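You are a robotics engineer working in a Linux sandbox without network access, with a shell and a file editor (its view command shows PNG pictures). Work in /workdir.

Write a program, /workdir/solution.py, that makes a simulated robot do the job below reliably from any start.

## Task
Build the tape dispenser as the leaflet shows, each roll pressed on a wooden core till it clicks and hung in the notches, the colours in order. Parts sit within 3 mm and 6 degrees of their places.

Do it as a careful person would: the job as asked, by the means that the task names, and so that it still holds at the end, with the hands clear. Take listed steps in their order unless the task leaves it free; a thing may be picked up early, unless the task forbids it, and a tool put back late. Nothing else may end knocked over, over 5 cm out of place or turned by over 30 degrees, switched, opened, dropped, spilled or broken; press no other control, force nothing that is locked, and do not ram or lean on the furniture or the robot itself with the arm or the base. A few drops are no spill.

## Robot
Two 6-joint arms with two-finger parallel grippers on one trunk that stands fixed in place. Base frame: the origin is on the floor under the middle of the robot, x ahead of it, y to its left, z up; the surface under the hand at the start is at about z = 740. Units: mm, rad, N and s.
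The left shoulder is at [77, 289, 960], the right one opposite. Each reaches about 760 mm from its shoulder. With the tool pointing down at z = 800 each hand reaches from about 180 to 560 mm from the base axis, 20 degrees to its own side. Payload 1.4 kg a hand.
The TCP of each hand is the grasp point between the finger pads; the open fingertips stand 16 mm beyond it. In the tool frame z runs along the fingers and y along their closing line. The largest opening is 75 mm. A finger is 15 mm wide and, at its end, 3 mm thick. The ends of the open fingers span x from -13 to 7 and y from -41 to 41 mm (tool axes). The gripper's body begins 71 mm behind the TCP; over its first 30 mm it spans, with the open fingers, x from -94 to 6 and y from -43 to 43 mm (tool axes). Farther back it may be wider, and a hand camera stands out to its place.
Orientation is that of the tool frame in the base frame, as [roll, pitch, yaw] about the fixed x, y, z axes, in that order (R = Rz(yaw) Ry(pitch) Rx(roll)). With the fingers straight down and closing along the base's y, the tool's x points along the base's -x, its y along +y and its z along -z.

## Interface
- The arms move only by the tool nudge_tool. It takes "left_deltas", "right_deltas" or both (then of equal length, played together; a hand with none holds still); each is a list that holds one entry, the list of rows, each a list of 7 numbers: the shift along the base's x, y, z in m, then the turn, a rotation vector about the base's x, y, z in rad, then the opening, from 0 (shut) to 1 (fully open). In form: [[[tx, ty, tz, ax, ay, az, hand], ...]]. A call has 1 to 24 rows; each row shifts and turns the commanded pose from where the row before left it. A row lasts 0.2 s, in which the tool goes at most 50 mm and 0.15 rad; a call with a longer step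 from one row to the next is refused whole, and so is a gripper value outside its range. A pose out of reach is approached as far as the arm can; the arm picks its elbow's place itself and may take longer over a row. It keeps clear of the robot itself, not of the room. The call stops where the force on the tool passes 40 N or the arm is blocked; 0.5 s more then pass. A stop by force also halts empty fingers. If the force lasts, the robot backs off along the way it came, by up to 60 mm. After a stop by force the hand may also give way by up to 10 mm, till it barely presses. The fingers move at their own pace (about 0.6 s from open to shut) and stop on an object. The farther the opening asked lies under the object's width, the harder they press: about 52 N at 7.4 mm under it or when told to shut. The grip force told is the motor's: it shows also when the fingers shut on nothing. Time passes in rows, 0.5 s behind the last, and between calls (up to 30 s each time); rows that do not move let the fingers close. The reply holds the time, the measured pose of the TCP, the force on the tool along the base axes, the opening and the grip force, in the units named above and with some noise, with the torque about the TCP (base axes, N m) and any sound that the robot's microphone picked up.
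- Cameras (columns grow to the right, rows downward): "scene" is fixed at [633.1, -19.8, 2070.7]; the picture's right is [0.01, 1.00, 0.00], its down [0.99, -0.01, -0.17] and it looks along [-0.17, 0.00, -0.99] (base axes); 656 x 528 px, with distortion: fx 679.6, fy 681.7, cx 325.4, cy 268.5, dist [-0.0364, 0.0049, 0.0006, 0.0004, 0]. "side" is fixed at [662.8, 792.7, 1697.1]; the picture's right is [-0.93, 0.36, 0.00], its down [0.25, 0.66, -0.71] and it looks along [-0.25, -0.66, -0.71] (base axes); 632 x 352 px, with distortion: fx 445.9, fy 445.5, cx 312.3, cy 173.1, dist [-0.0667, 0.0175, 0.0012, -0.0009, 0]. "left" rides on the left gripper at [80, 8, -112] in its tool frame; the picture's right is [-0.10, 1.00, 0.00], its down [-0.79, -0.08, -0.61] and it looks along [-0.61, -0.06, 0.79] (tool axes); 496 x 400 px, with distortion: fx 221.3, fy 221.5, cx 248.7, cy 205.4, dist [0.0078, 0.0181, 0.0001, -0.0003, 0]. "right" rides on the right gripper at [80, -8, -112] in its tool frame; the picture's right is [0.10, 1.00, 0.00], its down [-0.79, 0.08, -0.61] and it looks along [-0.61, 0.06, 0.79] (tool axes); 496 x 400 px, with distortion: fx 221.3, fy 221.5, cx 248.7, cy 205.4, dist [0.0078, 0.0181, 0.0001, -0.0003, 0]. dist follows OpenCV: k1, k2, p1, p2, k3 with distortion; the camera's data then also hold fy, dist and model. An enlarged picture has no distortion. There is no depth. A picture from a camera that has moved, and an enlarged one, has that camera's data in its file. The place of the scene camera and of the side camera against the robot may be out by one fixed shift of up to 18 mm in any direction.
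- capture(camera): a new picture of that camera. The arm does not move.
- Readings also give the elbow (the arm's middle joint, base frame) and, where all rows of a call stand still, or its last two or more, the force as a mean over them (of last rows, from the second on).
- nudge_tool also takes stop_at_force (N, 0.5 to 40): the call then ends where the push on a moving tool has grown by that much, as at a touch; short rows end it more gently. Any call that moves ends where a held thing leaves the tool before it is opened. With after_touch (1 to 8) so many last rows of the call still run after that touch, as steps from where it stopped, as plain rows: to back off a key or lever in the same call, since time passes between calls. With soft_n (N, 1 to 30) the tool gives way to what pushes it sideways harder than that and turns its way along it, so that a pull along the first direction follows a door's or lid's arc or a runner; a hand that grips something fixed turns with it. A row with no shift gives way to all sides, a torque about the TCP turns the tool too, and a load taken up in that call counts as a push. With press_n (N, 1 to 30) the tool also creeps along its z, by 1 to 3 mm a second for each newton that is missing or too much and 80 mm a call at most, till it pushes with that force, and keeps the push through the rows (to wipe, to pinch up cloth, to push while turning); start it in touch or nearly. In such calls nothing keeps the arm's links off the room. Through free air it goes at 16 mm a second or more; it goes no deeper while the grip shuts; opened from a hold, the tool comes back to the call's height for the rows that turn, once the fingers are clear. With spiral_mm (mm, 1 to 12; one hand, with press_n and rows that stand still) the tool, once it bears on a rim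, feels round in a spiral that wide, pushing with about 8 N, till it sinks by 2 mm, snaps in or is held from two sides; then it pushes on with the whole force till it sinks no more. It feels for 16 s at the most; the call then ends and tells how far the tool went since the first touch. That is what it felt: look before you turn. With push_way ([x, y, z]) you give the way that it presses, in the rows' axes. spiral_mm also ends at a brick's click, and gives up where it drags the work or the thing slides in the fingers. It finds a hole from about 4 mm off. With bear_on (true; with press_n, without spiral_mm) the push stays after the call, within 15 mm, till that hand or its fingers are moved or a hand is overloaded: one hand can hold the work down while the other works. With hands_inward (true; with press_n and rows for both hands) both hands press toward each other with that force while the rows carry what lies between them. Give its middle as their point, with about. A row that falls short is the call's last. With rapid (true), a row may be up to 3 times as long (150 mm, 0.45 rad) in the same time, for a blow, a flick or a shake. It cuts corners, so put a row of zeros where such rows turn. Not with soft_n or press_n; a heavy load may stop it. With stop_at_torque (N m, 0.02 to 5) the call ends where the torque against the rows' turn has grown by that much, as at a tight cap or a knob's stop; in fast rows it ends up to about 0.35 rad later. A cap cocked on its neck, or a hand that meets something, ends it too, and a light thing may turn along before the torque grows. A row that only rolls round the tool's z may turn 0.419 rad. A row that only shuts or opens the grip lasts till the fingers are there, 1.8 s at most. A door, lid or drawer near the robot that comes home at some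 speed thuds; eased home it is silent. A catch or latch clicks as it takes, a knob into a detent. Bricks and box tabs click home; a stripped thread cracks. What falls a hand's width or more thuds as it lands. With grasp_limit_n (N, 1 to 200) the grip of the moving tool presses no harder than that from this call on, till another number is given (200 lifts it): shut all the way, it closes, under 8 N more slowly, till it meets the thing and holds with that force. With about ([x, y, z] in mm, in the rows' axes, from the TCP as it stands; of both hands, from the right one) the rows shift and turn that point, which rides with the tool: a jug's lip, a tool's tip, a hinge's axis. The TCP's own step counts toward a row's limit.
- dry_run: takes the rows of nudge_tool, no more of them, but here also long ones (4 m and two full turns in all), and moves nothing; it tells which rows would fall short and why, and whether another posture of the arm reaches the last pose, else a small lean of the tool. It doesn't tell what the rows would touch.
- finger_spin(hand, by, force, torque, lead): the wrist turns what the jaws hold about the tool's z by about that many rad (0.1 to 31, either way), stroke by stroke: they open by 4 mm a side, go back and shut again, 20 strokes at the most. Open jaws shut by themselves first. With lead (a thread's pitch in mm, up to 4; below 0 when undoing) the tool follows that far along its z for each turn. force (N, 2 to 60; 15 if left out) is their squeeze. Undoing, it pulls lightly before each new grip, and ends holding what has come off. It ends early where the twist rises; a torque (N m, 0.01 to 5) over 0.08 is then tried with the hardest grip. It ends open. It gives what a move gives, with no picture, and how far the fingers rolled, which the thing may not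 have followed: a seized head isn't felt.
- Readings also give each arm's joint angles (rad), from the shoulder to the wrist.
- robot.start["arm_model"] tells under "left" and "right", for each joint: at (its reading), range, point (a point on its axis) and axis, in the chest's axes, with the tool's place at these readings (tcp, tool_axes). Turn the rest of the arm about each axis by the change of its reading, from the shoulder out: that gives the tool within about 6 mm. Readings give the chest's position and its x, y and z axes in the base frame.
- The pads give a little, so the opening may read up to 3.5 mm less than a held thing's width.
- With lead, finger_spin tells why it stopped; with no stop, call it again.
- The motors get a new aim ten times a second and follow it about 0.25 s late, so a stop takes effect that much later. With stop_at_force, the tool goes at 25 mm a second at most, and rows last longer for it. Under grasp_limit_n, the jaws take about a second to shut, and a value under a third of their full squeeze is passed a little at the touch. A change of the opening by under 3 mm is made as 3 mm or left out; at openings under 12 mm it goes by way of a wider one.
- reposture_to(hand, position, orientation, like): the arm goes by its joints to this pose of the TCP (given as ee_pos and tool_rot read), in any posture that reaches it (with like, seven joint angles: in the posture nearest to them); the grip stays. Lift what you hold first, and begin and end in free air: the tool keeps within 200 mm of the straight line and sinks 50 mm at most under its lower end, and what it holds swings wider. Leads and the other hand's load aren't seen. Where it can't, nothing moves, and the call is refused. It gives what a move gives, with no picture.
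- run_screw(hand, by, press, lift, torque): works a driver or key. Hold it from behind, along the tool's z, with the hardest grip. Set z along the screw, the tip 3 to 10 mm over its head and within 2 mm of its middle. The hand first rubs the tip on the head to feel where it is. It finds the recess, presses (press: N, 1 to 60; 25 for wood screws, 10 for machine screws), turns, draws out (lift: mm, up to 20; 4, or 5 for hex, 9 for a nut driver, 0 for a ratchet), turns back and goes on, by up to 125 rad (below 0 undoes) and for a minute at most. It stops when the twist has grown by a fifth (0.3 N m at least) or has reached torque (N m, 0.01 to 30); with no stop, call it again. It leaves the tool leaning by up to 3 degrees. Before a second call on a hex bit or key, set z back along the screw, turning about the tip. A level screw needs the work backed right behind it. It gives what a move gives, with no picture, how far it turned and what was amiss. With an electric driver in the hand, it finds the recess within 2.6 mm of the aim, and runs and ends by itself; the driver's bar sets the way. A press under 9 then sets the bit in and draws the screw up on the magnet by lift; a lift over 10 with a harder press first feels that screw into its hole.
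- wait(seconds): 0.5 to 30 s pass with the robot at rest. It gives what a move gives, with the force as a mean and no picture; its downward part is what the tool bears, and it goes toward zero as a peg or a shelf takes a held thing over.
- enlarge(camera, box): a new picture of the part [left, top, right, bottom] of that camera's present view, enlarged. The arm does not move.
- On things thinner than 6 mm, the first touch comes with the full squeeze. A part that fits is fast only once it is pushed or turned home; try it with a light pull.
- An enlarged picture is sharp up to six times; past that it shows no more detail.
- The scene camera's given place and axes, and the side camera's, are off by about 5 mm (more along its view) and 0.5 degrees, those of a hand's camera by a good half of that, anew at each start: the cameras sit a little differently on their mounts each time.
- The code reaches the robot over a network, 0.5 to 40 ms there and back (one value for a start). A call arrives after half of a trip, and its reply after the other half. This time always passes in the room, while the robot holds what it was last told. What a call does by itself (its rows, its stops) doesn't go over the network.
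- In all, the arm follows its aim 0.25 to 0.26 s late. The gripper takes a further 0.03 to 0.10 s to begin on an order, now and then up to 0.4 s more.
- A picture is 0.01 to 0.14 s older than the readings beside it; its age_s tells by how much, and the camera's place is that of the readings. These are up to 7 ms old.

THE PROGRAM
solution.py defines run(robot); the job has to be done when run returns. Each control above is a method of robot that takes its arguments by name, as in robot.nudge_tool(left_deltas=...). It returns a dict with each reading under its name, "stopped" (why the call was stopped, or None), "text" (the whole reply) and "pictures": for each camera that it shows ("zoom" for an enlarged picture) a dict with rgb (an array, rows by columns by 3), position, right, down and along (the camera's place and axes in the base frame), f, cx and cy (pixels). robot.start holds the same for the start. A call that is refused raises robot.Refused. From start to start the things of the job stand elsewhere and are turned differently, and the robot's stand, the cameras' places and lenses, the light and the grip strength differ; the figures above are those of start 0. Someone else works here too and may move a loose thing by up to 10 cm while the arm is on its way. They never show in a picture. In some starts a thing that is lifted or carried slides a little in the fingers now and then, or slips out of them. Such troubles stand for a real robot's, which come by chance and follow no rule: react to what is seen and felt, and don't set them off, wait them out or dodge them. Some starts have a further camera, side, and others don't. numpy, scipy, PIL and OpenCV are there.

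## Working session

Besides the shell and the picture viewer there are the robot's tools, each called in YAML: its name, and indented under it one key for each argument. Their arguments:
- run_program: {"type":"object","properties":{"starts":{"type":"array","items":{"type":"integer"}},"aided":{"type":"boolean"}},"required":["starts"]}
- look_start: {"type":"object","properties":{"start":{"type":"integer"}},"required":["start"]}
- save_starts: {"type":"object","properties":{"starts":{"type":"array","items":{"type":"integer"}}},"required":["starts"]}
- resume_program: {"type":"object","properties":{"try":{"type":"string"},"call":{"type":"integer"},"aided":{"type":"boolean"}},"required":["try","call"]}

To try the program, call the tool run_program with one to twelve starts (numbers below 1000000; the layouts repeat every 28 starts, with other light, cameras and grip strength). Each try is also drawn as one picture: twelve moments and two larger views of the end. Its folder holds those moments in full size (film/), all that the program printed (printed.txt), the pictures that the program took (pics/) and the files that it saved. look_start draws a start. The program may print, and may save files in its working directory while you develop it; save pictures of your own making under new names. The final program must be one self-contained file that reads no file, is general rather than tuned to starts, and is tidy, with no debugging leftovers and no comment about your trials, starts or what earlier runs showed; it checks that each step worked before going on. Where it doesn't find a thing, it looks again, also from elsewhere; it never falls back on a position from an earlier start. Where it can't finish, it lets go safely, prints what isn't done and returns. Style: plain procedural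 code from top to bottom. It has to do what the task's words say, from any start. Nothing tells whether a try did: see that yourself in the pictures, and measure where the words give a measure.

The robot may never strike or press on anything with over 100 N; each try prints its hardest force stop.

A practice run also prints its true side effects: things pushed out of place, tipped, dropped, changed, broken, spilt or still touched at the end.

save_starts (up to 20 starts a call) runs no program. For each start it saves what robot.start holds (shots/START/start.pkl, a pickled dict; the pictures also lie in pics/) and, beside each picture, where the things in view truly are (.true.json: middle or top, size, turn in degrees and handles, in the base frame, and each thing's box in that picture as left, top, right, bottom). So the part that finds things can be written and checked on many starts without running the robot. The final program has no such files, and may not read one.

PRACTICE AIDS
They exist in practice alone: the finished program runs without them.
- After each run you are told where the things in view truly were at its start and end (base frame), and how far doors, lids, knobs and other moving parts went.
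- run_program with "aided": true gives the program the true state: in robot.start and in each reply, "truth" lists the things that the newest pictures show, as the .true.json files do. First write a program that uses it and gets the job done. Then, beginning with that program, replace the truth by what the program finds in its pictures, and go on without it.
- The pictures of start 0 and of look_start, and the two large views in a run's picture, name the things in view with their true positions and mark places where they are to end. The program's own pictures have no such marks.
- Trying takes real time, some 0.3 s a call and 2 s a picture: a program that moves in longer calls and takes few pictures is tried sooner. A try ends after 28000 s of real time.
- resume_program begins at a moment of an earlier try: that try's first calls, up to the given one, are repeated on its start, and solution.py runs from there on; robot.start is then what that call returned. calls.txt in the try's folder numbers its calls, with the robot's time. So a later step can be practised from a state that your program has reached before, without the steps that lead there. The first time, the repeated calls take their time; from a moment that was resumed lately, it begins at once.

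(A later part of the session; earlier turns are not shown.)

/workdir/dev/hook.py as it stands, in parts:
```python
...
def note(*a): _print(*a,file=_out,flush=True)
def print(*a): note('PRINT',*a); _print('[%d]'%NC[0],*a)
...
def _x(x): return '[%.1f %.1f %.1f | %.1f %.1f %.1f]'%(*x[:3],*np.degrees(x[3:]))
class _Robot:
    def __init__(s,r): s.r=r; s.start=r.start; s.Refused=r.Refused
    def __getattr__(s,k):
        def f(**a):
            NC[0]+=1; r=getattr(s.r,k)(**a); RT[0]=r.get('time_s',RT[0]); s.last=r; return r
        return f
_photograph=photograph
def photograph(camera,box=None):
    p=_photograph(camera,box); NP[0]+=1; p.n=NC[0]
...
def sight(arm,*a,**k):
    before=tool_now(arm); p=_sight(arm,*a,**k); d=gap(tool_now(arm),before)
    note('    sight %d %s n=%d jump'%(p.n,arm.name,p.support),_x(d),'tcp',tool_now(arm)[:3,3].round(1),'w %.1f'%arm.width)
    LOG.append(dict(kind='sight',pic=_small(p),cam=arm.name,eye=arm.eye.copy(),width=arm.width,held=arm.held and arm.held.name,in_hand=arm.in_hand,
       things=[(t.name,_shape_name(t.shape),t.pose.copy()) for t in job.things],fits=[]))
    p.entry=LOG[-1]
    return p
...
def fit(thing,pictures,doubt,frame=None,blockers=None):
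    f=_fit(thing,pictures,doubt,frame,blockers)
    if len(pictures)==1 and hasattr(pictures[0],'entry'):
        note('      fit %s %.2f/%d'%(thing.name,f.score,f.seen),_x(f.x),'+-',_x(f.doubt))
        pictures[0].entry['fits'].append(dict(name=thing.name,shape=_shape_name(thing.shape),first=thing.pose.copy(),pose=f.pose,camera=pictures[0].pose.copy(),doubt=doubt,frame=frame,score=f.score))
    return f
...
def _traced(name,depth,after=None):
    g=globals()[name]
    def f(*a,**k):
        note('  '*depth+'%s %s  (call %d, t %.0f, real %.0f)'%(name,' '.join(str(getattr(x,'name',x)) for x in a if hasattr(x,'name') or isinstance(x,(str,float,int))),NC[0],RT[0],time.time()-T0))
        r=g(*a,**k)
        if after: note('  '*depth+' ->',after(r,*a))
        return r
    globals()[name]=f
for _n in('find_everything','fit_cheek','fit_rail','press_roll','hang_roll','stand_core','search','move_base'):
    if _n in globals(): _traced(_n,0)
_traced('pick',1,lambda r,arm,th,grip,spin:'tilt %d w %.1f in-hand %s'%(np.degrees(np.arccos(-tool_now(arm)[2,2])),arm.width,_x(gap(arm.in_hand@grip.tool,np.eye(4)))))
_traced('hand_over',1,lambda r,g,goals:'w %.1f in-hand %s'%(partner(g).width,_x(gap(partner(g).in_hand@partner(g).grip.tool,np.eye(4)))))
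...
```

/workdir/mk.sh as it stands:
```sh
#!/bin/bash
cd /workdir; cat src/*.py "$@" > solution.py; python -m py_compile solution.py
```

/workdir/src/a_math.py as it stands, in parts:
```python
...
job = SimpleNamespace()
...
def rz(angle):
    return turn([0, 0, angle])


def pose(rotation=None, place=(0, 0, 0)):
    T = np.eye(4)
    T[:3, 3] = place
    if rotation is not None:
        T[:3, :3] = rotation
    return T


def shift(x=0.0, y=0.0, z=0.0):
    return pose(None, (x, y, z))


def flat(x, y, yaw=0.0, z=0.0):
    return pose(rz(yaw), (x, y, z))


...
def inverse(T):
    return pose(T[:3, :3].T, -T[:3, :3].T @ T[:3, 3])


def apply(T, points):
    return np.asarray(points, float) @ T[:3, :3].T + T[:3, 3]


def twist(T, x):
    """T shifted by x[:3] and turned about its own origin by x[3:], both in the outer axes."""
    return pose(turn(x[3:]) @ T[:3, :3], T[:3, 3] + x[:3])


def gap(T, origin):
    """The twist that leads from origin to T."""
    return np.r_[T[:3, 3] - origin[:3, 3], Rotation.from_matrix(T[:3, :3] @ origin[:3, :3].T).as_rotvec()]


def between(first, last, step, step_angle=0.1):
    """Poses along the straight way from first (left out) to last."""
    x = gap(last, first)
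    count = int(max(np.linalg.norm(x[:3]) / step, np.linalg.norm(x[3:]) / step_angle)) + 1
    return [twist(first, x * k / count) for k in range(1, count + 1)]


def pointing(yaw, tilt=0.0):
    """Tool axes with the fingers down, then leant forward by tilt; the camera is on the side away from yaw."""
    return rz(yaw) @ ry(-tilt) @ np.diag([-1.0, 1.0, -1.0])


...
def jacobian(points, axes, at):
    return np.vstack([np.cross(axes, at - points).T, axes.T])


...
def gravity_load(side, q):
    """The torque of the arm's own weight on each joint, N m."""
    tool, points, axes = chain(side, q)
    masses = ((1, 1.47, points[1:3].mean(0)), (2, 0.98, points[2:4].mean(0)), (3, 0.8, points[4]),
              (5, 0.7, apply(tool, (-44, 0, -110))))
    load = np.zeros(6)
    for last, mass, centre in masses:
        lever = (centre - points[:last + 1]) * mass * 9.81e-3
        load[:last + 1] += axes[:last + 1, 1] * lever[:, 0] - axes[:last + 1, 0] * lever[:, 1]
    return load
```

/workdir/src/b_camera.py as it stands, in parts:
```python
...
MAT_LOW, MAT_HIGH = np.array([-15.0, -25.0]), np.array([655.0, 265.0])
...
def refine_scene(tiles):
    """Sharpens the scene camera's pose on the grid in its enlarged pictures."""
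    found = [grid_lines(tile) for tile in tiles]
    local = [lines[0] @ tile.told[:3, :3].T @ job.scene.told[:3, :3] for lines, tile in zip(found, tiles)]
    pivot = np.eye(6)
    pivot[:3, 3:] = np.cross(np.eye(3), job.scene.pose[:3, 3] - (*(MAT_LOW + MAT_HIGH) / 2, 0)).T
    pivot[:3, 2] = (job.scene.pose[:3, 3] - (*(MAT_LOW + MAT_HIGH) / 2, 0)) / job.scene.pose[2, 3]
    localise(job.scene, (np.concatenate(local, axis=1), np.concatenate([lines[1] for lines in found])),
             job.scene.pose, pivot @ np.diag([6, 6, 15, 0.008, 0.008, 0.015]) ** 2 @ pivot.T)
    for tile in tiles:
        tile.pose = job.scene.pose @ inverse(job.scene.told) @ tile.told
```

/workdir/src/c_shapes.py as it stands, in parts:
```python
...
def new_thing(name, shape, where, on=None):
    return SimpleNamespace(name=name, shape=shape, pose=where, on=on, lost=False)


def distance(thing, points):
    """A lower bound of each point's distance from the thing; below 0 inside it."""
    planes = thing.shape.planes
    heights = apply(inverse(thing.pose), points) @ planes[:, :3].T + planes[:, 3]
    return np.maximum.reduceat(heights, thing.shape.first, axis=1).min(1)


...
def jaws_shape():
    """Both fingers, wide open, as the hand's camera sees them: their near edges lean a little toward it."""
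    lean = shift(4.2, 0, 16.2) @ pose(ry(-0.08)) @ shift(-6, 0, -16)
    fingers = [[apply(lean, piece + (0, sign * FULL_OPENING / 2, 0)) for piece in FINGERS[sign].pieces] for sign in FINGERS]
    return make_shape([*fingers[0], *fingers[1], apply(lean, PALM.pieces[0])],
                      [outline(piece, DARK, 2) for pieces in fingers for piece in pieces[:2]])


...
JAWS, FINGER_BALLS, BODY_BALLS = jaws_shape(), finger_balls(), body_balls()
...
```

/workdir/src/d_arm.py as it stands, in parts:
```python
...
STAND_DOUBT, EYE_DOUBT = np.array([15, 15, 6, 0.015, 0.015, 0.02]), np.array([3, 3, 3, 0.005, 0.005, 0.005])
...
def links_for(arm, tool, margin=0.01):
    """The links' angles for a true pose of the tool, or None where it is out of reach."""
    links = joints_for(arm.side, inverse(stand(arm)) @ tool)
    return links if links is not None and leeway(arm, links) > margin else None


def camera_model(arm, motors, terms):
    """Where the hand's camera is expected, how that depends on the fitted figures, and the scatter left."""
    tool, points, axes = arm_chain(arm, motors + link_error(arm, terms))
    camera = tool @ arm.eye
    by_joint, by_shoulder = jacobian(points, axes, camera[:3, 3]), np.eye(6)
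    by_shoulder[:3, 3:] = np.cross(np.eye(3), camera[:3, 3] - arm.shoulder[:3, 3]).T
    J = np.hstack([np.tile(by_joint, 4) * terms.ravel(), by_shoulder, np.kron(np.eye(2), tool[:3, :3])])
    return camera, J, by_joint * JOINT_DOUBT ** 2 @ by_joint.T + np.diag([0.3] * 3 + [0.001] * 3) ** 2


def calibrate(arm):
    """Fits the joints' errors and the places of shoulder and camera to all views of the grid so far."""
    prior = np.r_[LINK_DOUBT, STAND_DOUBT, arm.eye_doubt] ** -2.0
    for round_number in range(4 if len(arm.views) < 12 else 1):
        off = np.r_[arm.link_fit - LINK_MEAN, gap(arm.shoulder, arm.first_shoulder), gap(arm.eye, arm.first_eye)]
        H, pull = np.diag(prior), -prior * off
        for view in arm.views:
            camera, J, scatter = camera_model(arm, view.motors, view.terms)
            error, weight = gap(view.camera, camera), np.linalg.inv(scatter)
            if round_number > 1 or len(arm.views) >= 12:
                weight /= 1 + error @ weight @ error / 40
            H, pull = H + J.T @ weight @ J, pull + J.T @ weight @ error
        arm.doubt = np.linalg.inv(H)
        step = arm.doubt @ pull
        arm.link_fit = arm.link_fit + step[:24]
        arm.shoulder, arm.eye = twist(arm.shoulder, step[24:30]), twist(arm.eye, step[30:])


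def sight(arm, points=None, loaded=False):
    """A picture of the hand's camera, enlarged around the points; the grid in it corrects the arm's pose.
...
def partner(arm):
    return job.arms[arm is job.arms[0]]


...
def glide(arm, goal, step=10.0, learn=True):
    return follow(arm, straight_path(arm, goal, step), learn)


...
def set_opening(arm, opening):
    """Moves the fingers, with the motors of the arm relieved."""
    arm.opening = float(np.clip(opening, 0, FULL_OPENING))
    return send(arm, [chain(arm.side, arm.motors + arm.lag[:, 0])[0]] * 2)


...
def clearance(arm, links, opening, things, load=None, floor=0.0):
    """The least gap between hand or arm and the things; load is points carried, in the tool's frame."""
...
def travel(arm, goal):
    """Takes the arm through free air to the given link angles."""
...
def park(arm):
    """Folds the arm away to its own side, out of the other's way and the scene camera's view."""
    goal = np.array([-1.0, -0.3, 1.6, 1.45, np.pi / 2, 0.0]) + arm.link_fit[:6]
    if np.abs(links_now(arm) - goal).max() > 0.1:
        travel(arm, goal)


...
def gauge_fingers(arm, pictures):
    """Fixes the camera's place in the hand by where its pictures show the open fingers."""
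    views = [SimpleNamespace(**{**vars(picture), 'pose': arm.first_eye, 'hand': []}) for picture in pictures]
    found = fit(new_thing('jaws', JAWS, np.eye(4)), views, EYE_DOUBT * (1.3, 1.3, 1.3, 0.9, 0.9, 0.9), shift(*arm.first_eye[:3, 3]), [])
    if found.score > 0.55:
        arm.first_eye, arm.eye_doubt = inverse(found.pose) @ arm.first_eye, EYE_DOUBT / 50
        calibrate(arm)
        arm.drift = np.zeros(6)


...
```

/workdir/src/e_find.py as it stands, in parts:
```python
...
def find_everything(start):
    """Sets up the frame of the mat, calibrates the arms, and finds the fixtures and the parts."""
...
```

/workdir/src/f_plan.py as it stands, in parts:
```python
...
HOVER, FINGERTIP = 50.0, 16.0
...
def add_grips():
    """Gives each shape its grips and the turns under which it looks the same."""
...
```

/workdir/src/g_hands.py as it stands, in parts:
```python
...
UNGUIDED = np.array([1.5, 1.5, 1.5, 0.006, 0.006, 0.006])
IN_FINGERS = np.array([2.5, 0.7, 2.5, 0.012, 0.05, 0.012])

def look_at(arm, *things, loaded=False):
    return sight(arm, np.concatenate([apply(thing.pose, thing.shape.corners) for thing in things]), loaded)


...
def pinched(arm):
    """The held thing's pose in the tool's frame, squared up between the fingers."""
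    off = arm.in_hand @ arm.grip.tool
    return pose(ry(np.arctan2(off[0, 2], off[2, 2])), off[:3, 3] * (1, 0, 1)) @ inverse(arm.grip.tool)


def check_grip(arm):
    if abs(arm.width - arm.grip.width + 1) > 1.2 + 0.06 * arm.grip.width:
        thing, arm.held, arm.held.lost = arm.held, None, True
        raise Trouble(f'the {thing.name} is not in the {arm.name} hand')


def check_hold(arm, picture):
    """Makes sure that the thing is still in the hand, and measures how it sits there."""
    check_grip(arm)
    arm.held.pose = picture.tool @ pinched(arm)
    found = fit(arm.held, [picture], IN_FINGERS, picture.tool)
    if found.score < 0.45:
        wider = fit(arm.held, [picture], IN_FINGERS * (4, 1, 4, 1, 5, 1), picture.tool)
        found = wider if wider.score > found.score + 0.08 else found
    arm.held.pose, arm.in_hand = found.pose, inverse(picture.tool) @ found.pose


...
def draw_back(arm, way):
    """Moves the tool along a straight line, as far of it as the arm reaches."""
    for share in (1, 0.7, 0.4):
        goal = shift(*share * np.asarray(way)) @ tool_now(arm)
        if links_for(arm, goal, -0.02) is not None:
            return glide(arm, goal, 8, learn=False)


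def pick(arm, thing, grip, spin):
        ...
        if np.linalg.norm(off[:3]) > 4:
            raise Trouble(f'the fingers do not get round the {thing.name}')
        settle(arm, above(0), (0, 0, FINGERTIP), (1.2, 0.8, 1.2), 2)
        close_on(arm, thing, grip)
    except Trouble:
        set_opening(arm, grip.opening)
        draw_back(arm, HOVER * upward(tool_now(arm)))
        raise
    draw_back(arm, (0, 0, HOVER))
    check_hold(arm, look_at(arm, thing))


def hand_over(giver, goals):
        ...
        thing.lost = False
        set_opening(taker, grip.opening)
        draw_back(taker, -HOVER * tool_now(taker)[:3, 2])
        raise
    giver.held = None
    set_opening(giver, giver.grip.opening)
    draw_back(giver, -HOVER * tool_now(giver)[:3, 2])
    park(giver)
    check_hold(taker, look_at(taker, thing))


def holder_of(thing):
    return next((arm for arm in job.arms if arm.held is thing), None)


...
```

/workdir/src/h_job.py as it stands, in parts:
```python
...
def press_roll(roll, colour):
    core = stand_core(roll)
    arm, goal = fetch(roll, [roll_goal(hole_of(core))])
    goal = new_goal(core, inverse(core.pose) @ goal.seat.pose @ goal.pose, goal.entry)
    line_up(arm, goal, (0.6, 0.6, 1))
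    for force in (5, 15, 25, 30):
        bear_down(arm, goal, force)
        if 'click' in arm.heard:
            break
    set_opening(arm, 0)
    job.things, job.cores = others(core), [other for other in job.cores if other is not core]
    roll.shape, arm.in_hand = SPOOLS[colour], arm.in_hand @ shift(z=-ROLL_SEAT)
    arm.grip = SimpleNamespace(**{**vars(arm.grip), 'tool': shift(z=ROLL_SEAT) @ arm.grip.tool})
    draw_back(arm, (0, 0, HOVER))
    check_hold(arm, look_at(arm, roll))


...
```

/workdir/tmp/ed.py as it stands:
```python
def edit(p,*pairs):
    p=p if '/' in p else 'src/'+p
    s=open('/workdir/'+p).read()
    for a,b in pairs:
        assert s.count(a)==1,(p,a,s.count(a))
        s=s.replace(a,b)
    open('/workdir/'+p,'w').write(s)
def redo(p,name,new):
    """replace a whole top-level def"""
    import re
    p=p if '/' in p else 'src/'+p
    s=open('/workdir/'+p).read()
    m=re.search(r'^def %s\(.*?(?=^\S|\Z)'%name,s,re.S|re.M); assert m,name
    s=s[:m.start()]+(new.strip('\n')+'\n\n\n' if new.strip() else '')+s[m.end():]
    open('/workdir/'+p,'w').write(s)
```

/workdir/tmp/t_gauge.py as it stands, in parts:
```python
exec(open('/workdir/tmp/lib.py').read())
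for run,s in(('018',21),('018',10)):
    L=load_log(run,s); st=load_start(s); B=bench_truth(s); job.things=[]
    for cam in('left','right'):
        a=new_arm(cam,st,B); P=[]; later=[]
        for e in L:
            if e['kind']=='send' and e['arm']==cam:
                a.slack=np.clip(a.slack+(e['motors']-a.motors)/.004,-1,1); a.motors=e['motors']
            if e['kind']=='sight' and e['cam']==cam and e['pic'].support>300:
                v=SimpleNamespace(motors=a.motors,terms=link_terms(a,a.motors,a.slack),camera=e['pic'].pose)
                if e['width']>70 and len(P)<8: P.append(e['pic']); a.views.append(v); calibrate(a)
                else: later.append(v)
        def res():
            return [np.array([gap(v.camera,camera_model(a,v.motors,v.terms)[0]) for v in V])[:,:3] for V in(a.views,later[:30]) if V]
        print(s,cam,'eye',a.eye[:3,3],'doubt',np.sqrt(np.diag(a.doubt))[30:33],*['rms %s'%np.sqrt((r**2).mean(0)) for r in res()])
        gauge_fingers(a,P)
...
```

```bash
cd /workdir && python - <<'EOF'
exec(open('/workdir/tmp/ed.py').read())
edit('d_arm.py',
('''    by_joint, by_shoulder = jacobian(points, axes, camera[:3, 3]), np.eye(6)
    by_shoulder[:3, 3:] = np.cross(np.eye(3), camera[:3, 3] - arm.shoulder[:3, 3]).T
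    J = np.hstack([np.tile(by_joint, 4) * terms.ravel(), by_shoulder, np.kron(np.eye(2), tool[:3, :3])])
''','''    by_joint = jacobian(points, axes, camera[:3, 3])
    J = np.hstack([np.tile(by_joint, 4) * terms.ravel(), lever(camera[:3, 3] - arm.shoulder[:3, 3]),
                   np.kron(np.eye(2), tool[:3, :3]) @ lever(arm.eye[:3, 3])])
'''),
('''gap(arm.shoulder, arm.first_shoulder), gap(arm.eye, arm.first_eye)]''','''gap(arm.shoulder, arm.first_shoulder),
                    gap(arm.eye @ inverse(arm.first_eye), np.eye(4))]'''),
('''twist(arm.shoulder, step[24:30]), twist(arm.eye, step[30:])''','''twist(arm.shoulder, step[24:30]), twist(np.eye(4), step[30:]) @ arm.eye'''),
('''EYE_DOUBT * (1.3, 1.3, 1.3, 0.9, 0.9, 0.9), shift(*arm.first_eye[:3, 3]), [])''','''EYE_DOUBT * (1.3, 1.3, 1.5, 1, 1, 1), blockers=[])'''),
('''inverse(found.pose) @ arm.first_eye, EYE_DOUBT / 50''','''inverse(found.pose) @ arm.first_eye, found.doubt * (0.3, 0.3, 0.3, 1, 1, 1)'''))
edit('a_math.py',('''def between(''','''def lever(offset):
    """What a small twist at one point comes to at a point that far from it."""
    J = np.eye(6)
    J[:3, 3:] = np.cross(np.eye(3), offset).T
    return J


def between('''))
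edit('b_camera.py',('''    pivot = np.eye(6)
    pivot[:3, 3:] = np.cross(np.eye(3), job.scene.pose[:3, 3] - (*(MAT_LOW + MAT_HIGH) / 2, 0)).T
    pivot[:3, 2] = (job.scene.pose[:3, 3] - (*(MAT_LOW + MAT_HIGH) / 2, 0)) / job.scene.pose[2, 3]
''','''    away = job.scene.pose[:3, 3] - (*(MAT_LOW + MAT_HIGH) / 2, 0)
    pivot = lever(away)
    pivot[:3, 2] = away / away[2]
'''))
edit('a_math.py',('''        lever = (centre - points[:last + 1]) * mass * 9.81e-3
        load[:last + 1] += axes[:last + 1, 1] * lever[:, 0] - axes[:last + 1, 0] * lever[:, 1]''','''        moment = (centre - points[:last + 1]) * mass * 9.81e-3
        load[:last + 1] += axes[:last + 1, 1] * moment[:, 0] - axes[:last + 1, 0] * moment[:, 1]'''))
EOF
python tmp/t_gauge.py
cat > dev/e11.py <<'EOF'

_gauge=gauge_fingers
def gauge_fingers(arm,p):
    arm.kin_eye=arm.eye.copy(); _gauge(arm,p); note('eye',arm.name,arm.kin_eye[:3,3],arm.eye[:3,3])
def _run(robot):
    job.robot=robot; add_grips(); find_everything(robot.start)
    for arm in job.arms:
        park(partner(arm)); set_opening(arm,0)
        for tilt in(0,.7,-.6):
            rng=np.random.default_rng(0)
            for _ in range(3000):
                p=rng.uniform((30,10,0),(620,200,0)); out=np.arctan2(*(p-arm.shoulder[:3,3])[1::-1])
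                T=pose(pointing(out+rng.uniform(-.5,.5),tilt),p)@shift(z=-16)
                l=links_for(arm,shift(z=20)@T,.1); l0=links_for(arm,shift(z=-8)@T,.1)
                cam=T@arm.eye; c=cam[:2,3]-cam[:2,2]*cam[2,3]/cam[2,2]
                if l is not None and l0 is not None and np.all((c>MAT_LOW+50)&(c<MAT_HIGH-50)) and clearance(arm,l,0,job.things)>10 and min(distance(t,p[None])[0] for t in job.things)>45: break
            else: continue
            travel(arm,l); sight(arm)
            glide(arm,shift(z=-7)@T,3,False); pic=sight(arm,loaded=True)
            tips=np.array([(-5,0,16),(5,0,16)])
            print(arm.name,tilt,pic.support,'gauged',apply(pic.pose@inverse(arm.eye),tips)[:,2],'kin',apply(pic.pose@inverse(arm.kin_eye),tips)[:,2],'F',robot.last[arm.name+'_contact_force'])
            draw_back(arm,(0,0,50))
EOF
./mk.sh dev/hook.py dev/e11.py
```

```text
21 left eye [  82.87    8.98 -112.44] doubt [0.38 0.37 0.73] rms [0.29 0.14 0.3 ] rms [0.48 1.16 1.41]
21 left eye [  83.49   10.48 -115.17] [  83.7    10.5  -115.03] rms [0.51 0.39 0.38] rms [0.53 0.41 1.96]
21 right eye [  79.37   -8.99 -111.2 ] doubt [0.38 0.38 0.89] rms [0.05 0.08 0.1 ]
21 right eye [  78.99   -8.93 -111.3 ] [  78.89   -8.91 -111.38] rms [0.24 0.19 0.12]
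10 left eye [  76.1     7.5  -109.92] doubt [0.45 0.45 0.9 ] rms [ 0.22 17.44  0.25] rms [0.29 0.95 0.59]
10 left eye [  75.3     8.33 -106.88] [  75.42    8.2  -106.79] rms [ 0.45 17.31  0.28] rms [0.92 0.18 0.56]
10 right eye [  79.74   -8.14 -111.99] doubt [0.37 0.39 0.9 ] rms [0.11 0.12 0.05]
10 right eye [  79.05   -7.52 -110.84] [  78.69   -7.45 -111.1 ] rms [0.26 0.43 0.09]
```

run_program:
  starts: [4,7,21,2]
  aided: true

```text
start 4: the program ran to its end; ended at 191 s after 64 calls; force stops 0; side effects: none; picture: runs/019_start4/film.png
truly, at the start (base frame, mm): dispenser base middle [451.0, -63.0, 748.0], turned 146.0 degrees; notched cheek middle [694.0, 107.0, 772.0], turned -135.0 degrees; notched cheek middle [669.0, 82.0, 772.0], turned -135.0 degrees; notched cheek middle [643.0, 57.0, 772.0], turned -135.0 degrees; notched cheek middle [618.0, 31.0, 772.0], turned -135.0 degrees; notched cheek middle [593.0, 6.0, 772.0], turned -135.0 degrees; combed rail middle [555.0, 124.0, 757.0], turned -135.0 degrees; wooden core middle [450.0, -438.0, 754.0], turned 75.0 degrees; wooden core middle [404.0, -393.0, 754.0], turned -53.0 degrees; wooden core middle [249.0, -81.0, 754.0], turned 171.0 degrees; wooden core middle [297.0, -190.0, 756.0], turned -140.0 degrees; red tape roll middle [281.0, -339.0, 747.0], turned -127.0 degrees; yellow tape roll middle [325.0, -113.0, 747.0], turned -134.0 degrees; green tape roll middle [233.0, -267.0, 747.0], turned -135.0 degrees; blue tape roll middle [207.0, -141.0, 747.0], turned -105.0 degrees; pink paper block middle [232.0, -404.0, 755.0], turned -136.0 degrees
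truly, at the end (base frame, mm): dispenser base middle [451.0, -63.0, 748.0], turned 146.0 degrees; notched cheek middle [694.0, 107.0, 772.0], turned -135.0 degrees; notched cheek middle [669.0, 82.0, 772.0], turned -135.0 degrees; notched cheek middle [643.0, 57.0, 772.0], turned -135.0 degrees; notched cheek middle [618.0, 31.0, 772.0], turned -135.0 degrees; notched cheek middle [593.0, 6.0, 772.0], turned -135.0 degrees; combed rail middle [555.0, 124.0, 757.0], turned -135.0 degrees; wooden core middle [450.0, -438.0, 754.0], turned 75.0 degrees; wooden core middle [404.0, -393.0, 754.0], turned -53.0 degrees; wooden core middle [249.0, -81.0, 754.0], turned 171.0 degrees; wooden core middle [297.0, -190.0, 756.0], turned -140.0 degrees; red tape roll middle [281.0, -339.0, 747.0], turned -127.0 degrees; yellow tape roll middle [325.0, -113.0, 747.0], turned -134.0 degrees; green tape roll middle [233.0, -267.0, 747.0], turned -135.0 degrees; blue tape roll middle [207.0, -141.0, 747.0], turned -105.0 degrees; green paper block middle [163.0, -451.0, 755.0], turned -136.0 degrees
[64] Traceback (most recent call last):
  File "solution.py", line 1914, in run
    try: _run(_Robot(robot))
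         ~~~~^^^^^^^^^^^^^^^
  File "solution.py", line 1937, in _run
    print(arm.name,tilt,pic.support,'gauged',apply(pic.pose@inverse(arm.eye),tips)[:,2],'kin',apply(pic.pose@inverse(arm.kin_eye),tips)[:,2],'F',robot.last[arm.name+'_contact_force'])
                                                                                                                                                 ~~~~~~~~~~^^^^^^^^^^^^^^^^^^^^^^^^^^^
KeyError: 'left_contact_force'

start 7: the program ran to its end; ended at 180 s after 61 calls; force stops 0; side effects: none; picture: runs/019_start7/film.png
truly, at the start (base frame, mm): dispenser base middle [436.0, 92.0, 748.0], turned -36.0 degrees; notched cheek middle [694.0, 178.0, 772.0], turned -135.0 degrees; notched cheek middle [669.0, 153.0, 772.0], turned -135.0 degrees; notched cheek middle [643.0, 128.0, 772.0], turned -135.0 degrees; notched cheek middle [618.0, 102.0, 772.0], turned -135.0 degrees; notched cheek middle [593.0, 77.0, 772.0], turned -135.0 degrees; combed rail middle [555.0, 195.0, 757.0], turned -135.0 degrees; wooden core middle [549.0, -5.0, 754.0], turned -32.0 degrees; wooden core middle [414.0, -322.0, 754.0], turned -95.0 degrees; wooden core middle [402.0, -61.0, 754.0], turned -8.0 degrees; wooden core middle [329.0, 51.0, 754.0], turned -102.0 degrees; red tape roll middle [302.0, -235.0, 747.0], turned -119.0 degrees; yellow tape roll middle [287.0, -16.0, 747.0], turned -125.0 degrees; green tape roll middle [374.0, -394.0, 747.0], turned 148.0 degrees; blue tape roll middle [234.0, -84.0, 747.0], turned -121.0 degrees; pink paper block middle [232.0, -333.0, 755.0], turned -136.0 degrees
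truly, at the end (base frame, mm): dispenser base middle [436.0, 92.0, 748.0], turned -36.0 degrees; notched cheek middle [694.0, 178.0, 772.0], turned -135.0 degrees; notched cheek middle [669.0, 153.0, 772.0], turned -135.0 degrees; notched cheek middle [643.0, 128.0, 772.0], turned -135.0 degrees; notched cheek middle [618.0, 102.0, 772.0], turned -135.0 degrees; notched cheek middle [593.0, 77.0, 772.0], turned -135.0 degrees; combed rail middle [555.0, 195.0, 757.0], turned -135.0 degrees; wooden core middle [549.0, -5.0, 754.0], turned -32.0 degrees; wooden core middle [414.0, -322.0, 754.0], turned -95.0 degrees; wooden core middle [402.0, -61.0, 754.0], turned -8.0 degrees; wooden core middle [329.0, 51.0, 754.0], turned -102.0 degrees; red tape roll middle [302.0, -235.0, 747.0], turned -119.0 degrees; yellow tape roll middle [287.0, -16.0, 747.0], turned -125.0 degrees; green tape roll middle [374.0, -394.0, 747.0], turned 148.0 degrees; blue tape roll middle [234.0, -84.0, 747.0], turned -121.0 degrees; leaflet middle [618.0, -145.0, 873.0], turned -134.0 degrees
[61] Traceback (most recent call last):
  File "solution.py", line 1914, in run
    try: _run(_Robot(robot))
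         ~~~~^^^^^^^^^^^^^^^
  File "solution.py", line 1937, in _run
    print(arm.name,tilt,pic.support,'gauged',apply(pic.pose@inverse(arm.eye),tips)[:,2],'kin',apply(pic.pose@inverse(arm.kin_eye),tips)[:,2],'F',robot.last[arm.name+'_contact_force'])
                                                                                                                                                 ~~~~~~~~~~^^^^^^^^^^^^^^^^^^^^^^^^^^^
KeyError: 'left_contact_force'

start 21: the program ran to its end; ended at 171 s after 59 calls; force stops 0; side effects: none; picture: runs/019_start21/film.png
truly, at the start (base frame, mm): dispenser base middle [506.0, 61.0, 748.0], turned -92.0 degrees; notched cheek middle [515.0, 317.0, 772.0], turned -90.0 degrees; notched cheek middle [515.0, 281.0, 772.0], turned -90.0 degrees; notched cheek middle [515.0, 245.0, 772.0], turned -90.0 degrees; notched cheek middle [515.0, 209.0, 772.0], turned -90.0 degrees; notched cheek middle [515.0, 173.0, 772.0], turned -90.0 degrees; combed rail middle [405.0, 230.0, 757.0], turned -90.0 degrees; wooden core middle [385.0, -103.0, 754.0], turned -17.0 degrees; wooden core middle [444.0, -112.0, 756.0], turned -138.0 degrees; wooden core middle [612.0, -285.0, 754.0], turned -66.0 degrees; wooden core middle [479.0, -178.0, 761.0], turned -90.0 degrees; red tape roll middle [540.0, -273.0, 747.0], turned 65.0 degrees; yellow tape roll middle [387.0, 95.0, 747.0], turned -107.0 degrees; green tape roll middle [352.0, -245.0, 747.0], turned -99.0 degrees; blue tape roll middle [352.0, 18.0, 747.0], turned 102.0 degrees; front cover middle [397.0, -454.0, 755.0], turned -89.0 degrees
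truly, at the end (base frame, mm): dispenser base middle [506.0, 61.0, 748.0], turned -92.0 degrees; notched cheek middle [515.0, 317.0, 772.0], turned -90.0 degrees; notched cheek middle [515.0, 281.0, 772.0], turned -90.0 degrees; notched cheek middle [515.0, 245.0, 772.0], turned -90.0 degrees; notched cheek middle [515.0, 209.0, 772.0], turned -90.0 degrees; notched cheek middle [515.0, 173.0, 772.0], turned -90.0 degrees; combed rail middle [405.0, 230.0, 757.0], turned -90.0 degrees; wooden core middle [385.0, -103.0, 754.0], turned -17.0 degrees; wooden core middle [444.0, -112.0, 756.0], turned -138.0 degrees; wooden core middle [612.0, -285.0, 754.0], turned -66.0 degrees; wooden core middle [479.0, -178.0, 761.0], turned -90.0 degrees; red tape roll middle [540.0, -273.0, 747.0], turned 65.0 degrees; yellow tape roll middle [387.0, 95.0, 747.0], turned -107.0 degrees; green tape roll middle [352.0, -245.0, 747.0], turned -99.0 degrees; blue tape roll middle [352.0, 18.0, 747.0], turned 102.0 degrees; leaflet middle [683.0, 53.0, 873.0], turned -88.0 degrees
[59] Traceback (most recent call last):
  File "solution.py", line 1914, in run
    try: _run(_Robot(robot))
         ~~~~^^^^^^^^^^^^^^^
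  File "solution.py", line 1937, in _run
    print(arm.name,tilt,pic.support,'gauged',apply(pic.pose@inverse(arm.eye),tips)[:,2],'kin',apply(pic.pose@inverse(arm.kin_eye),tips)[:,2],'F',robot.last[arm.name+'_contact_force'])
                                                                                                                                                 ~~~~~~~~~~^^^^^^^^^^^^^^^^^^^^^^^^^^^
KeyError: 'left_contact_force'

start 2: the program ran to its end; ended at 181 s after 61 calls; force stops 0; side effects: none; picture: runs/019_start2/film.png
truly, at the start (base frame, mm): dispenser base middle [486.0, -37.0, 748.0], turned -66.0 degrees; notched cheek middle [694.0, 107.0, 772.0], turned -135.0 degrees; notched cheek middle [669.0, 82.0, 772.0], turned -135.0 degrees; notched cheek middle [643.0, 57.0, 772.0], turned -135.0 degrees; notched cheek middle [618.0, 31.0, 772.0], turned -135.0 degrees; notched cheek middle [593.0, 6.0, 772.0], turned -135.0 degrees; combed rail middle [555.0, 124.0, 757.0], turned -135.0 degrees; wooden core middle [424.0, -214.0, 761.0], turned -135.0 degrees; wooden core middle [370.0, -268.0, 761.0], turned -135.0 degrees; wooden core middle [383.0, -123.0, 756.0], turned 85.0 degrees; wooden core middle [364.0, -399.0, 754.0], turned -12.0 degrees; red tape roll middle [287.0, -319.0, 747.0], turned -106.0 degrees; yellow tape roll middle [344.0, 24.0, 747.0], turned 73.0 degrees; green tape roll middle [224.0, -220.0, 747.0], turned -119.0 degrees; blue tape roll middle [299.0, -101.0, 747.0], turned -139.0 degrees; pink paper block middle [232.0, -404.0, 755.0], turned -136.0 degrees
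truly, at the end (base frame, mm): dispenser base middle [486.0, -37.0, 748.0], turned -66.0 degrees; notched cheek middle [694.0, 107.0, 772.0], turned -135.0 degrees; notched cheek middle [669.0, 82.0, 772.0], turned -135.0 degrees; notched cheek middle [643.0, 57.0, 772.0], turned -135.0 degrees; notched cheek middle [618.0, 31.0, 772.0], turned -135.0 degrees; notched cheek middle [593.0, 6.0, 772.0], turned -135.0 degrees; combed rail middle [555.0, 124.0, 757.0], turned -135.0 degrees; wooden core middle [424.0, -214.0, 761.0], turned -135.0 degrees; wooden core middle [370.0, -268.0, 761.0], turned -135.0 degrees; wooden core middle [383.0, -123.0, 756.0], turned 85.0 degrees; wooden core middle [364.0, -399.0, 754.0], turned -12.0 degrees; red tape roll middle [287.0, -319.0, 747.0], turned -106.0 degrees; yellow tape roll middle [344.0, 24.0, 747.0], turned 73.0 degrees; green tape roll middle [224.0, -220.0, 747.0], turned -119.0 degrees; blue tape roll middle [299.0, -101.0, 747.0], turned -139.0 degrees; leaflet middle [623.0, -213.0, 873.0], turned -135.0 degrees
[61] Traceback (most recent call last):
  File "solution.py", line 1914, in run
    try: _run(_Robot(robot))
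         ~~~~^^^^^^^^^^^^^^^
  File "solution.py", line 1937, in _run
    print(arm.name,tilt,pic.support,'gauged',apply(pic.pose@inverse(arm.eye),tips)[:,2],'kin',apply(pic.pose@inverse(arm.kin_eye),tips)[:,2],'F',robot.last[arm.name+'_contact_force'])
                                                                                                                                                 ~~~~~~~~~~^^^^^^^^^^^^^^^^^^^^^^^^^^^
KeyError: 'left_contact_force'
```

```bash
cd /workdir && sed -i "s/,'F',robot.last\[arm.name+'_contact_force'\])/,'F',F)/; s/3,False); pic=sight/3,False); F=robot.last[arm.name+'_contact_force']; pic=sight/" dev/e11.py && ./mk.sh dev/hook.py dev/e11.py
```

```text
(no output)
```

run_program:
  starts: [4,7]
  aided: true

```text
start 4: the program ran to its end; ended at 231 s after 78 calls; force stops 0; side effects: none; picture: runs/020_start4/film.png
truly, at the start (base frame, mm): dispenser base middle [451.0, -63.0, 748.0], turned 146.0 degrees; notched cheek middle [694.0, 107.0, 772.0], turned -135.0 degrees; notched cheek middle [669.0, 82.0, 772.0], turned -135.0 degrees; notched cheek middle [643.0, 57.0, 772.0], turned -135.0 degrees; notched cheek middle [618.0, 31.0, 772.0], turned -135.0 degrees; notched cheek middle [593.0, 6.0, 772.0], turned -135.0 degrees; combed rail middle [555.0, 124.0, 757.0], turned -135.0 degrees; wooden core middle [450.0, -438.0, 754.0], turned 75.0 degrees; wooden core middle [404.0, -393.0, 754.0], turned -53.0 degrees; wooden core middle [249.0, -81.0, 754.0], turned 171.0 degrees; wooden core middle [297.0, -190.0, 756.0], turned -140.0 degrees; red tape roll middle [281.0, -339.0, 747.0], turned -127.0 degrees; yellow tape roll middle [325.0, -113.0, 747.0], turned -134.0 degrees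; green tape roll middle [233.0, -267.0, 747.0], turned -135.0 degrees; blue tape roll middle [207.0, -141.0, 747.0], turned -105.0 degrees; pink paper block middle [232.0, -404.0, 755.0], turned -136.0 degrees
truly, at the end (base frame, mm): dispenser base middle [451.0, -63.0, 748.0], turned 146.0 degrees; notched cheek middle [694.0, 107.0, 772.0], turned -135.0 degrees; notched cheek middle [669.0, 82.0, 772.0], turned -135.0 degrees; notched cheek middle [643.0, 57.0, 772.0], turned -135.0 degrees; notched cheek middle [618.0, 31.0, 772.0], turned -135.0 degrees; notched cheek middle [593.0, 6.0, 772.0], turned -135.0 degrees; combed rail middle [555.0, 124.0, 757.0], turned -135.0 degrees; wooden core middle [450.0, -438.0, 754.0], turned 75.0 degrees; wooden core middle [404.0, -393.0, 754.0], turned -53.0 degrees; wooden core middle [249.0, -81.0, 754.0], turned 171.0 degrees; wooden core middle [297.0, -190.0, 756.0], turned -140.0 degrees; red tape roll middle [281.0, -339.0, 747.0], turned -127.0 degrees; yellow tape roll middle [325.0, -113.0, 747.0], turned -134.0 degrees; green tape roll middle [233.0, -267.0, 747.0], turned -135.0 degrees; blue tape roll middle [207.0, -141.0, 747.0], turned -105.0 degrees; leaflet middle [623.0, -213.0, 873.0], turned -135.0 degrees
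[64] left 0 1210 gauged [0.51 0.52] kin [2.03 2.06] F [0.7, -0.2, 5.4]
[69] left 0.7 442 gauged [7.22 0.8 ] kin [7.57 1.17] F [-6.1, 2.8, 10.4]
[77] right 0.7 794 gauged [6.96 0.55] kin [ 5.1  -1.31] F [-2.8, -0.5, 7.0]

start 7: the program ran to its end; ended at 244 s after 87 calls; force stops 0; side effects: none; picture: runs/020_start7/film.png
truly, at the start (base frame, mm): dispenser base middle [436.0, 92.0, 748.0], turned -36.0 degrees; notched cheek middle [694.0, 178.0, 772.0], turned -135.0 degrees; notched cheek middle [669.0, 153.0, 772.0], turned -135.0 degrees; notched cheek middle [643.0, 128.0, 772.0], turned -135.0 degrees; notched cheek middle [618.0, 102.0, 772.0], turned -135.0 degrees; notched cheek middle [593.0, 77.0, 772.0], turned -135.0 degrees; combed rail middle [555.0, 195.0, 757.0], turned -135.0 degrees; wooden core middle [549.0, -5.0, 754.0], turned -32.0 degrees; wooden core middle [414.0, -322.0, 754.0], turned -95.0 degrees; wooden core middle [402.0, -61.0, 754.0], turned -8.0 degrees; wooden core middle [329.0, 51.0, 754.0], turned -102.0 degrees; red tape roll middle [302.0, -235.0, 747.0], turned -119.0 degrees; yellow tape roll middle [287.0, -16.0, 747.0], turned -125.0 degrees; green tape roll middle [374.0, -394.0, 747.0], turned 148.0 degrees; blue tape roll middle [234.0, -84.0, 747.0], turned -121.0 degrees; pink paper block middle [232.0, -333.0, 755.0], turned -136.0 degrees
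truly, at the end (base frame, mm): dispenser base middle [436.0, 92.0, 748.0], turned -36.0 degrees; notched cheek middle [694.0, 178.0, 772.0], turned -135.0 degrees; notched cheek middle [669.0, 153.0, 772.0], turned -135.0 degrees; notched cheek middle [643.0, 128.0, 772.0], turned -135.0 degrees; notched cheek middle [618.0, 102.0, 772.0], turned -135.0 degrees; notched cheek middle [593.0, 77.0, 772.0], turned -135.0 degrees; combed rail middle [555.0, 195.0, 757.0], turned -135.0 degrees; wooden core middle [549.0, -5.0, 754.0], turned -32.0 degrees; wooden core middle [414.0, -322.0, 754.0], turned -95.0 degrees; wooden core middle [402.0, -61.0, 754.0], turned -8.0 degrees; wooden core middle [329.0, 51.0, 754.0], turned -102.0 degrees; red tape roll middle [302.0, -235.0, 747.0], turned -119.0 degrees; yellow tape roll middle [287.0, -16.0, 747.0], turned -125.0 degrees; green tape roll middle [374.0, -394.0, 747.0], turned 148.0 degrees; blue tape roll middle [234.0, -84.0, 747.0], turned -121.0 degrees; pink paper block middle [232.0, -333.0, 755.0], turned -136.0 degrees
[61] left 0 1560 gauged [0.43 0.39] kin [-3.13 -3.18] F [2.6, -1.5, 4.8]
[66] left 0.7 423 gauged [7.   0.58] kin [ 4.92 -1.5 ] F [-6.6, 0.3, 9.4]
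[75] right 0 1394 gauged [0.67 1.08] kin [1.16 1.56] F [-2.7, -1.3, 6.7]
[81] right 0.7 479 gauged [7.01 0.68] kin [7.8  1.47] F [-10.7, -5.5, 11.7]
[86] right -0.6 721 gauged [1.48 7.19] kin [1.55 7.25] F [-0.4, -1.8, 6.9]
```

```bash
cd /workdir
python - <<'EOF'
exec(open('/workdir/tmp/ed.py').read())
edit('c_shapes.py',('shift(4.2, 0, 16.2)','shift(4.2, 0, 15.7)'))
edit('g_hands.py',
('''IN_FINGERS = np.array([2.5, 0.7, 2.5, 0.012, 0.05, 0.012])''','''IN_FINGERS = np.array([1.0, 0.15, 1.0, 0.002, 0.012, 0.002])
SLID = np.array([6.0, 0.15, 6.0, 0.002, 0.15, 0.002])'''),
('''    draw_back(arm, (0, 0, HOVER))
    check_hold(arm, look_at(arm, thing))
''','''    draw_back(arm, (0, 0, HOVER))
    check_hold(arm, look_at(arm, thing), True)
'''),
('''    check_hold(taker, look_at(taker, thing))''','''    check_hold(taker, look_at(taker, thing), True)'''))
redo('g_hands.py','check_hold','''
def check_hold(arm, picture, fresh=False):
    """Makes sure that the thing is still in the hand; measures how it sits there if it is fresh or has slid."""
    check_grip(arm)
    arm.held.pose = picture.tool @ pinched(arm)
    kept, slid = (fit(arm.held, [picture], doubt, picture.tool) for doubt in (IN_FINGERS, SLID))
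    if slid.score > kept.score + 0.08:
        arm.held.pose = slid.pose
    elif fresh:
        arm.held.pose = kept.pose
    arm.in_hand = inverse(picture.tool) @ arm.held.pose
''')
edit('h_job.py',('check_hold(arm, look_at(arm, roll))','check_hold(arm, look_at(arm, roll), True)'))
edit('dev/hook.py',
('''RT[0]=r.get('time_s',RT[0]); s.last=r; return r''','''RT[0]=r.get('time_s',RT[0])
            if 'left_contact_force' in r: s.last=r
            if k in('capture','enlarge'): TRUTH[0]=r.get('truth')
            return r'''),
('''class _Robot:''','''TRUTH=[None]; BENCH=[None]
def _mid(t): return apply(t.pose,t.shape.middle)
def _tl(tr): return tr['things'] if isinstance(tr,dict) else tr
def _true(t,tr=None):
    tr=tr or TRUTH[0]
    if not tr or BENCH[0] is None: return None
    key=t.name.replace(' roll',' tape')
    c=[(np.linalg.norm(apply(inverse(BENCH[0]),q['centre'])-_mid(t)),k,q) for k,q in enumerate(_tl(tr)) if key in q['name']]
    return min(c)[2] if c else None
def _err(t,axes=None):
    q=_true(t)
    if not q: return ''
    e=_mid(t)-apply(inverse(BENCH[0]),np.array(q['centre'])+(0,0,.5*(t.name=='cheek')))
    return 'ERR %s tilt %s/%.1f'%(e if axes is None else e@axes,q.get('tilt'),np.degrees(np.arccos(min(abs(t.pose[2,2]),1))))
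def _register():
    tr=job.robot.start.get('truth')
    if not tr: return
    r=[q for q in _tl(tr) if q['name']=='notched cheek']; yaw=np.radians(r[0]['yaw'])
    BENCH[0]=flat(0,0,yaw,740); BENCH[0][:2,3]=inverse(job.trunk.pose)[:2,3]+inverse(job.trunk.pose)[:2,:2]@(300,100)-rz(yaw)[:2,:2]@(300,100)
    for k in range(3):
        e=[np.array(q['centre'])-apply(BENCH[0],_mid(t)) for t in job.cheeks+job.rolls+job.cores+[job.base,job.rail] for q in [_true(t,tr)] if q]
        m=np.median(e,axis=0); e=np.array(e); ok=np.linalg.norm((e-m)[:,:2],axis=1)<2
        BENCH[0][:2,3]+=(e[ok].mean(0) if ok.any() else m)[:2]
    note('registered',np.abs(e[:,:2]).max(0))
class _Robot:'''),
('''_x(f.x),'+-',_x(f.doubt))''','''_x(f.x),'+-',f.doubt[:3].round(1),_err(new_thing(thing.name,thing.shape,f.pose),pictures[0].tool[:3,:3] if holder_of(thing) else None))'''),
('''_traced('pick',1,''','''_traced('find_everything',0,lambda r,s:_register())
_ch=check_hold
def check_hold(arm,p,*a):
    _ch(arm,p,*a); note('      hold',_x(gap(arm.in_hand@arm.grip.tool,np.eye(4))),_err(arm.held,p.tool[:3,:3]))
_traced('pick',1,'''),
("for _n in('find_everything','fit_cheek'","for _n in('fit_cheek'"),
("fits=[]))","fits=[],truth=TRUTH[0],bench=BENCH[0]))"))
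EOF
./mk.sh dev/hook.py
```

```text
(no output)
```

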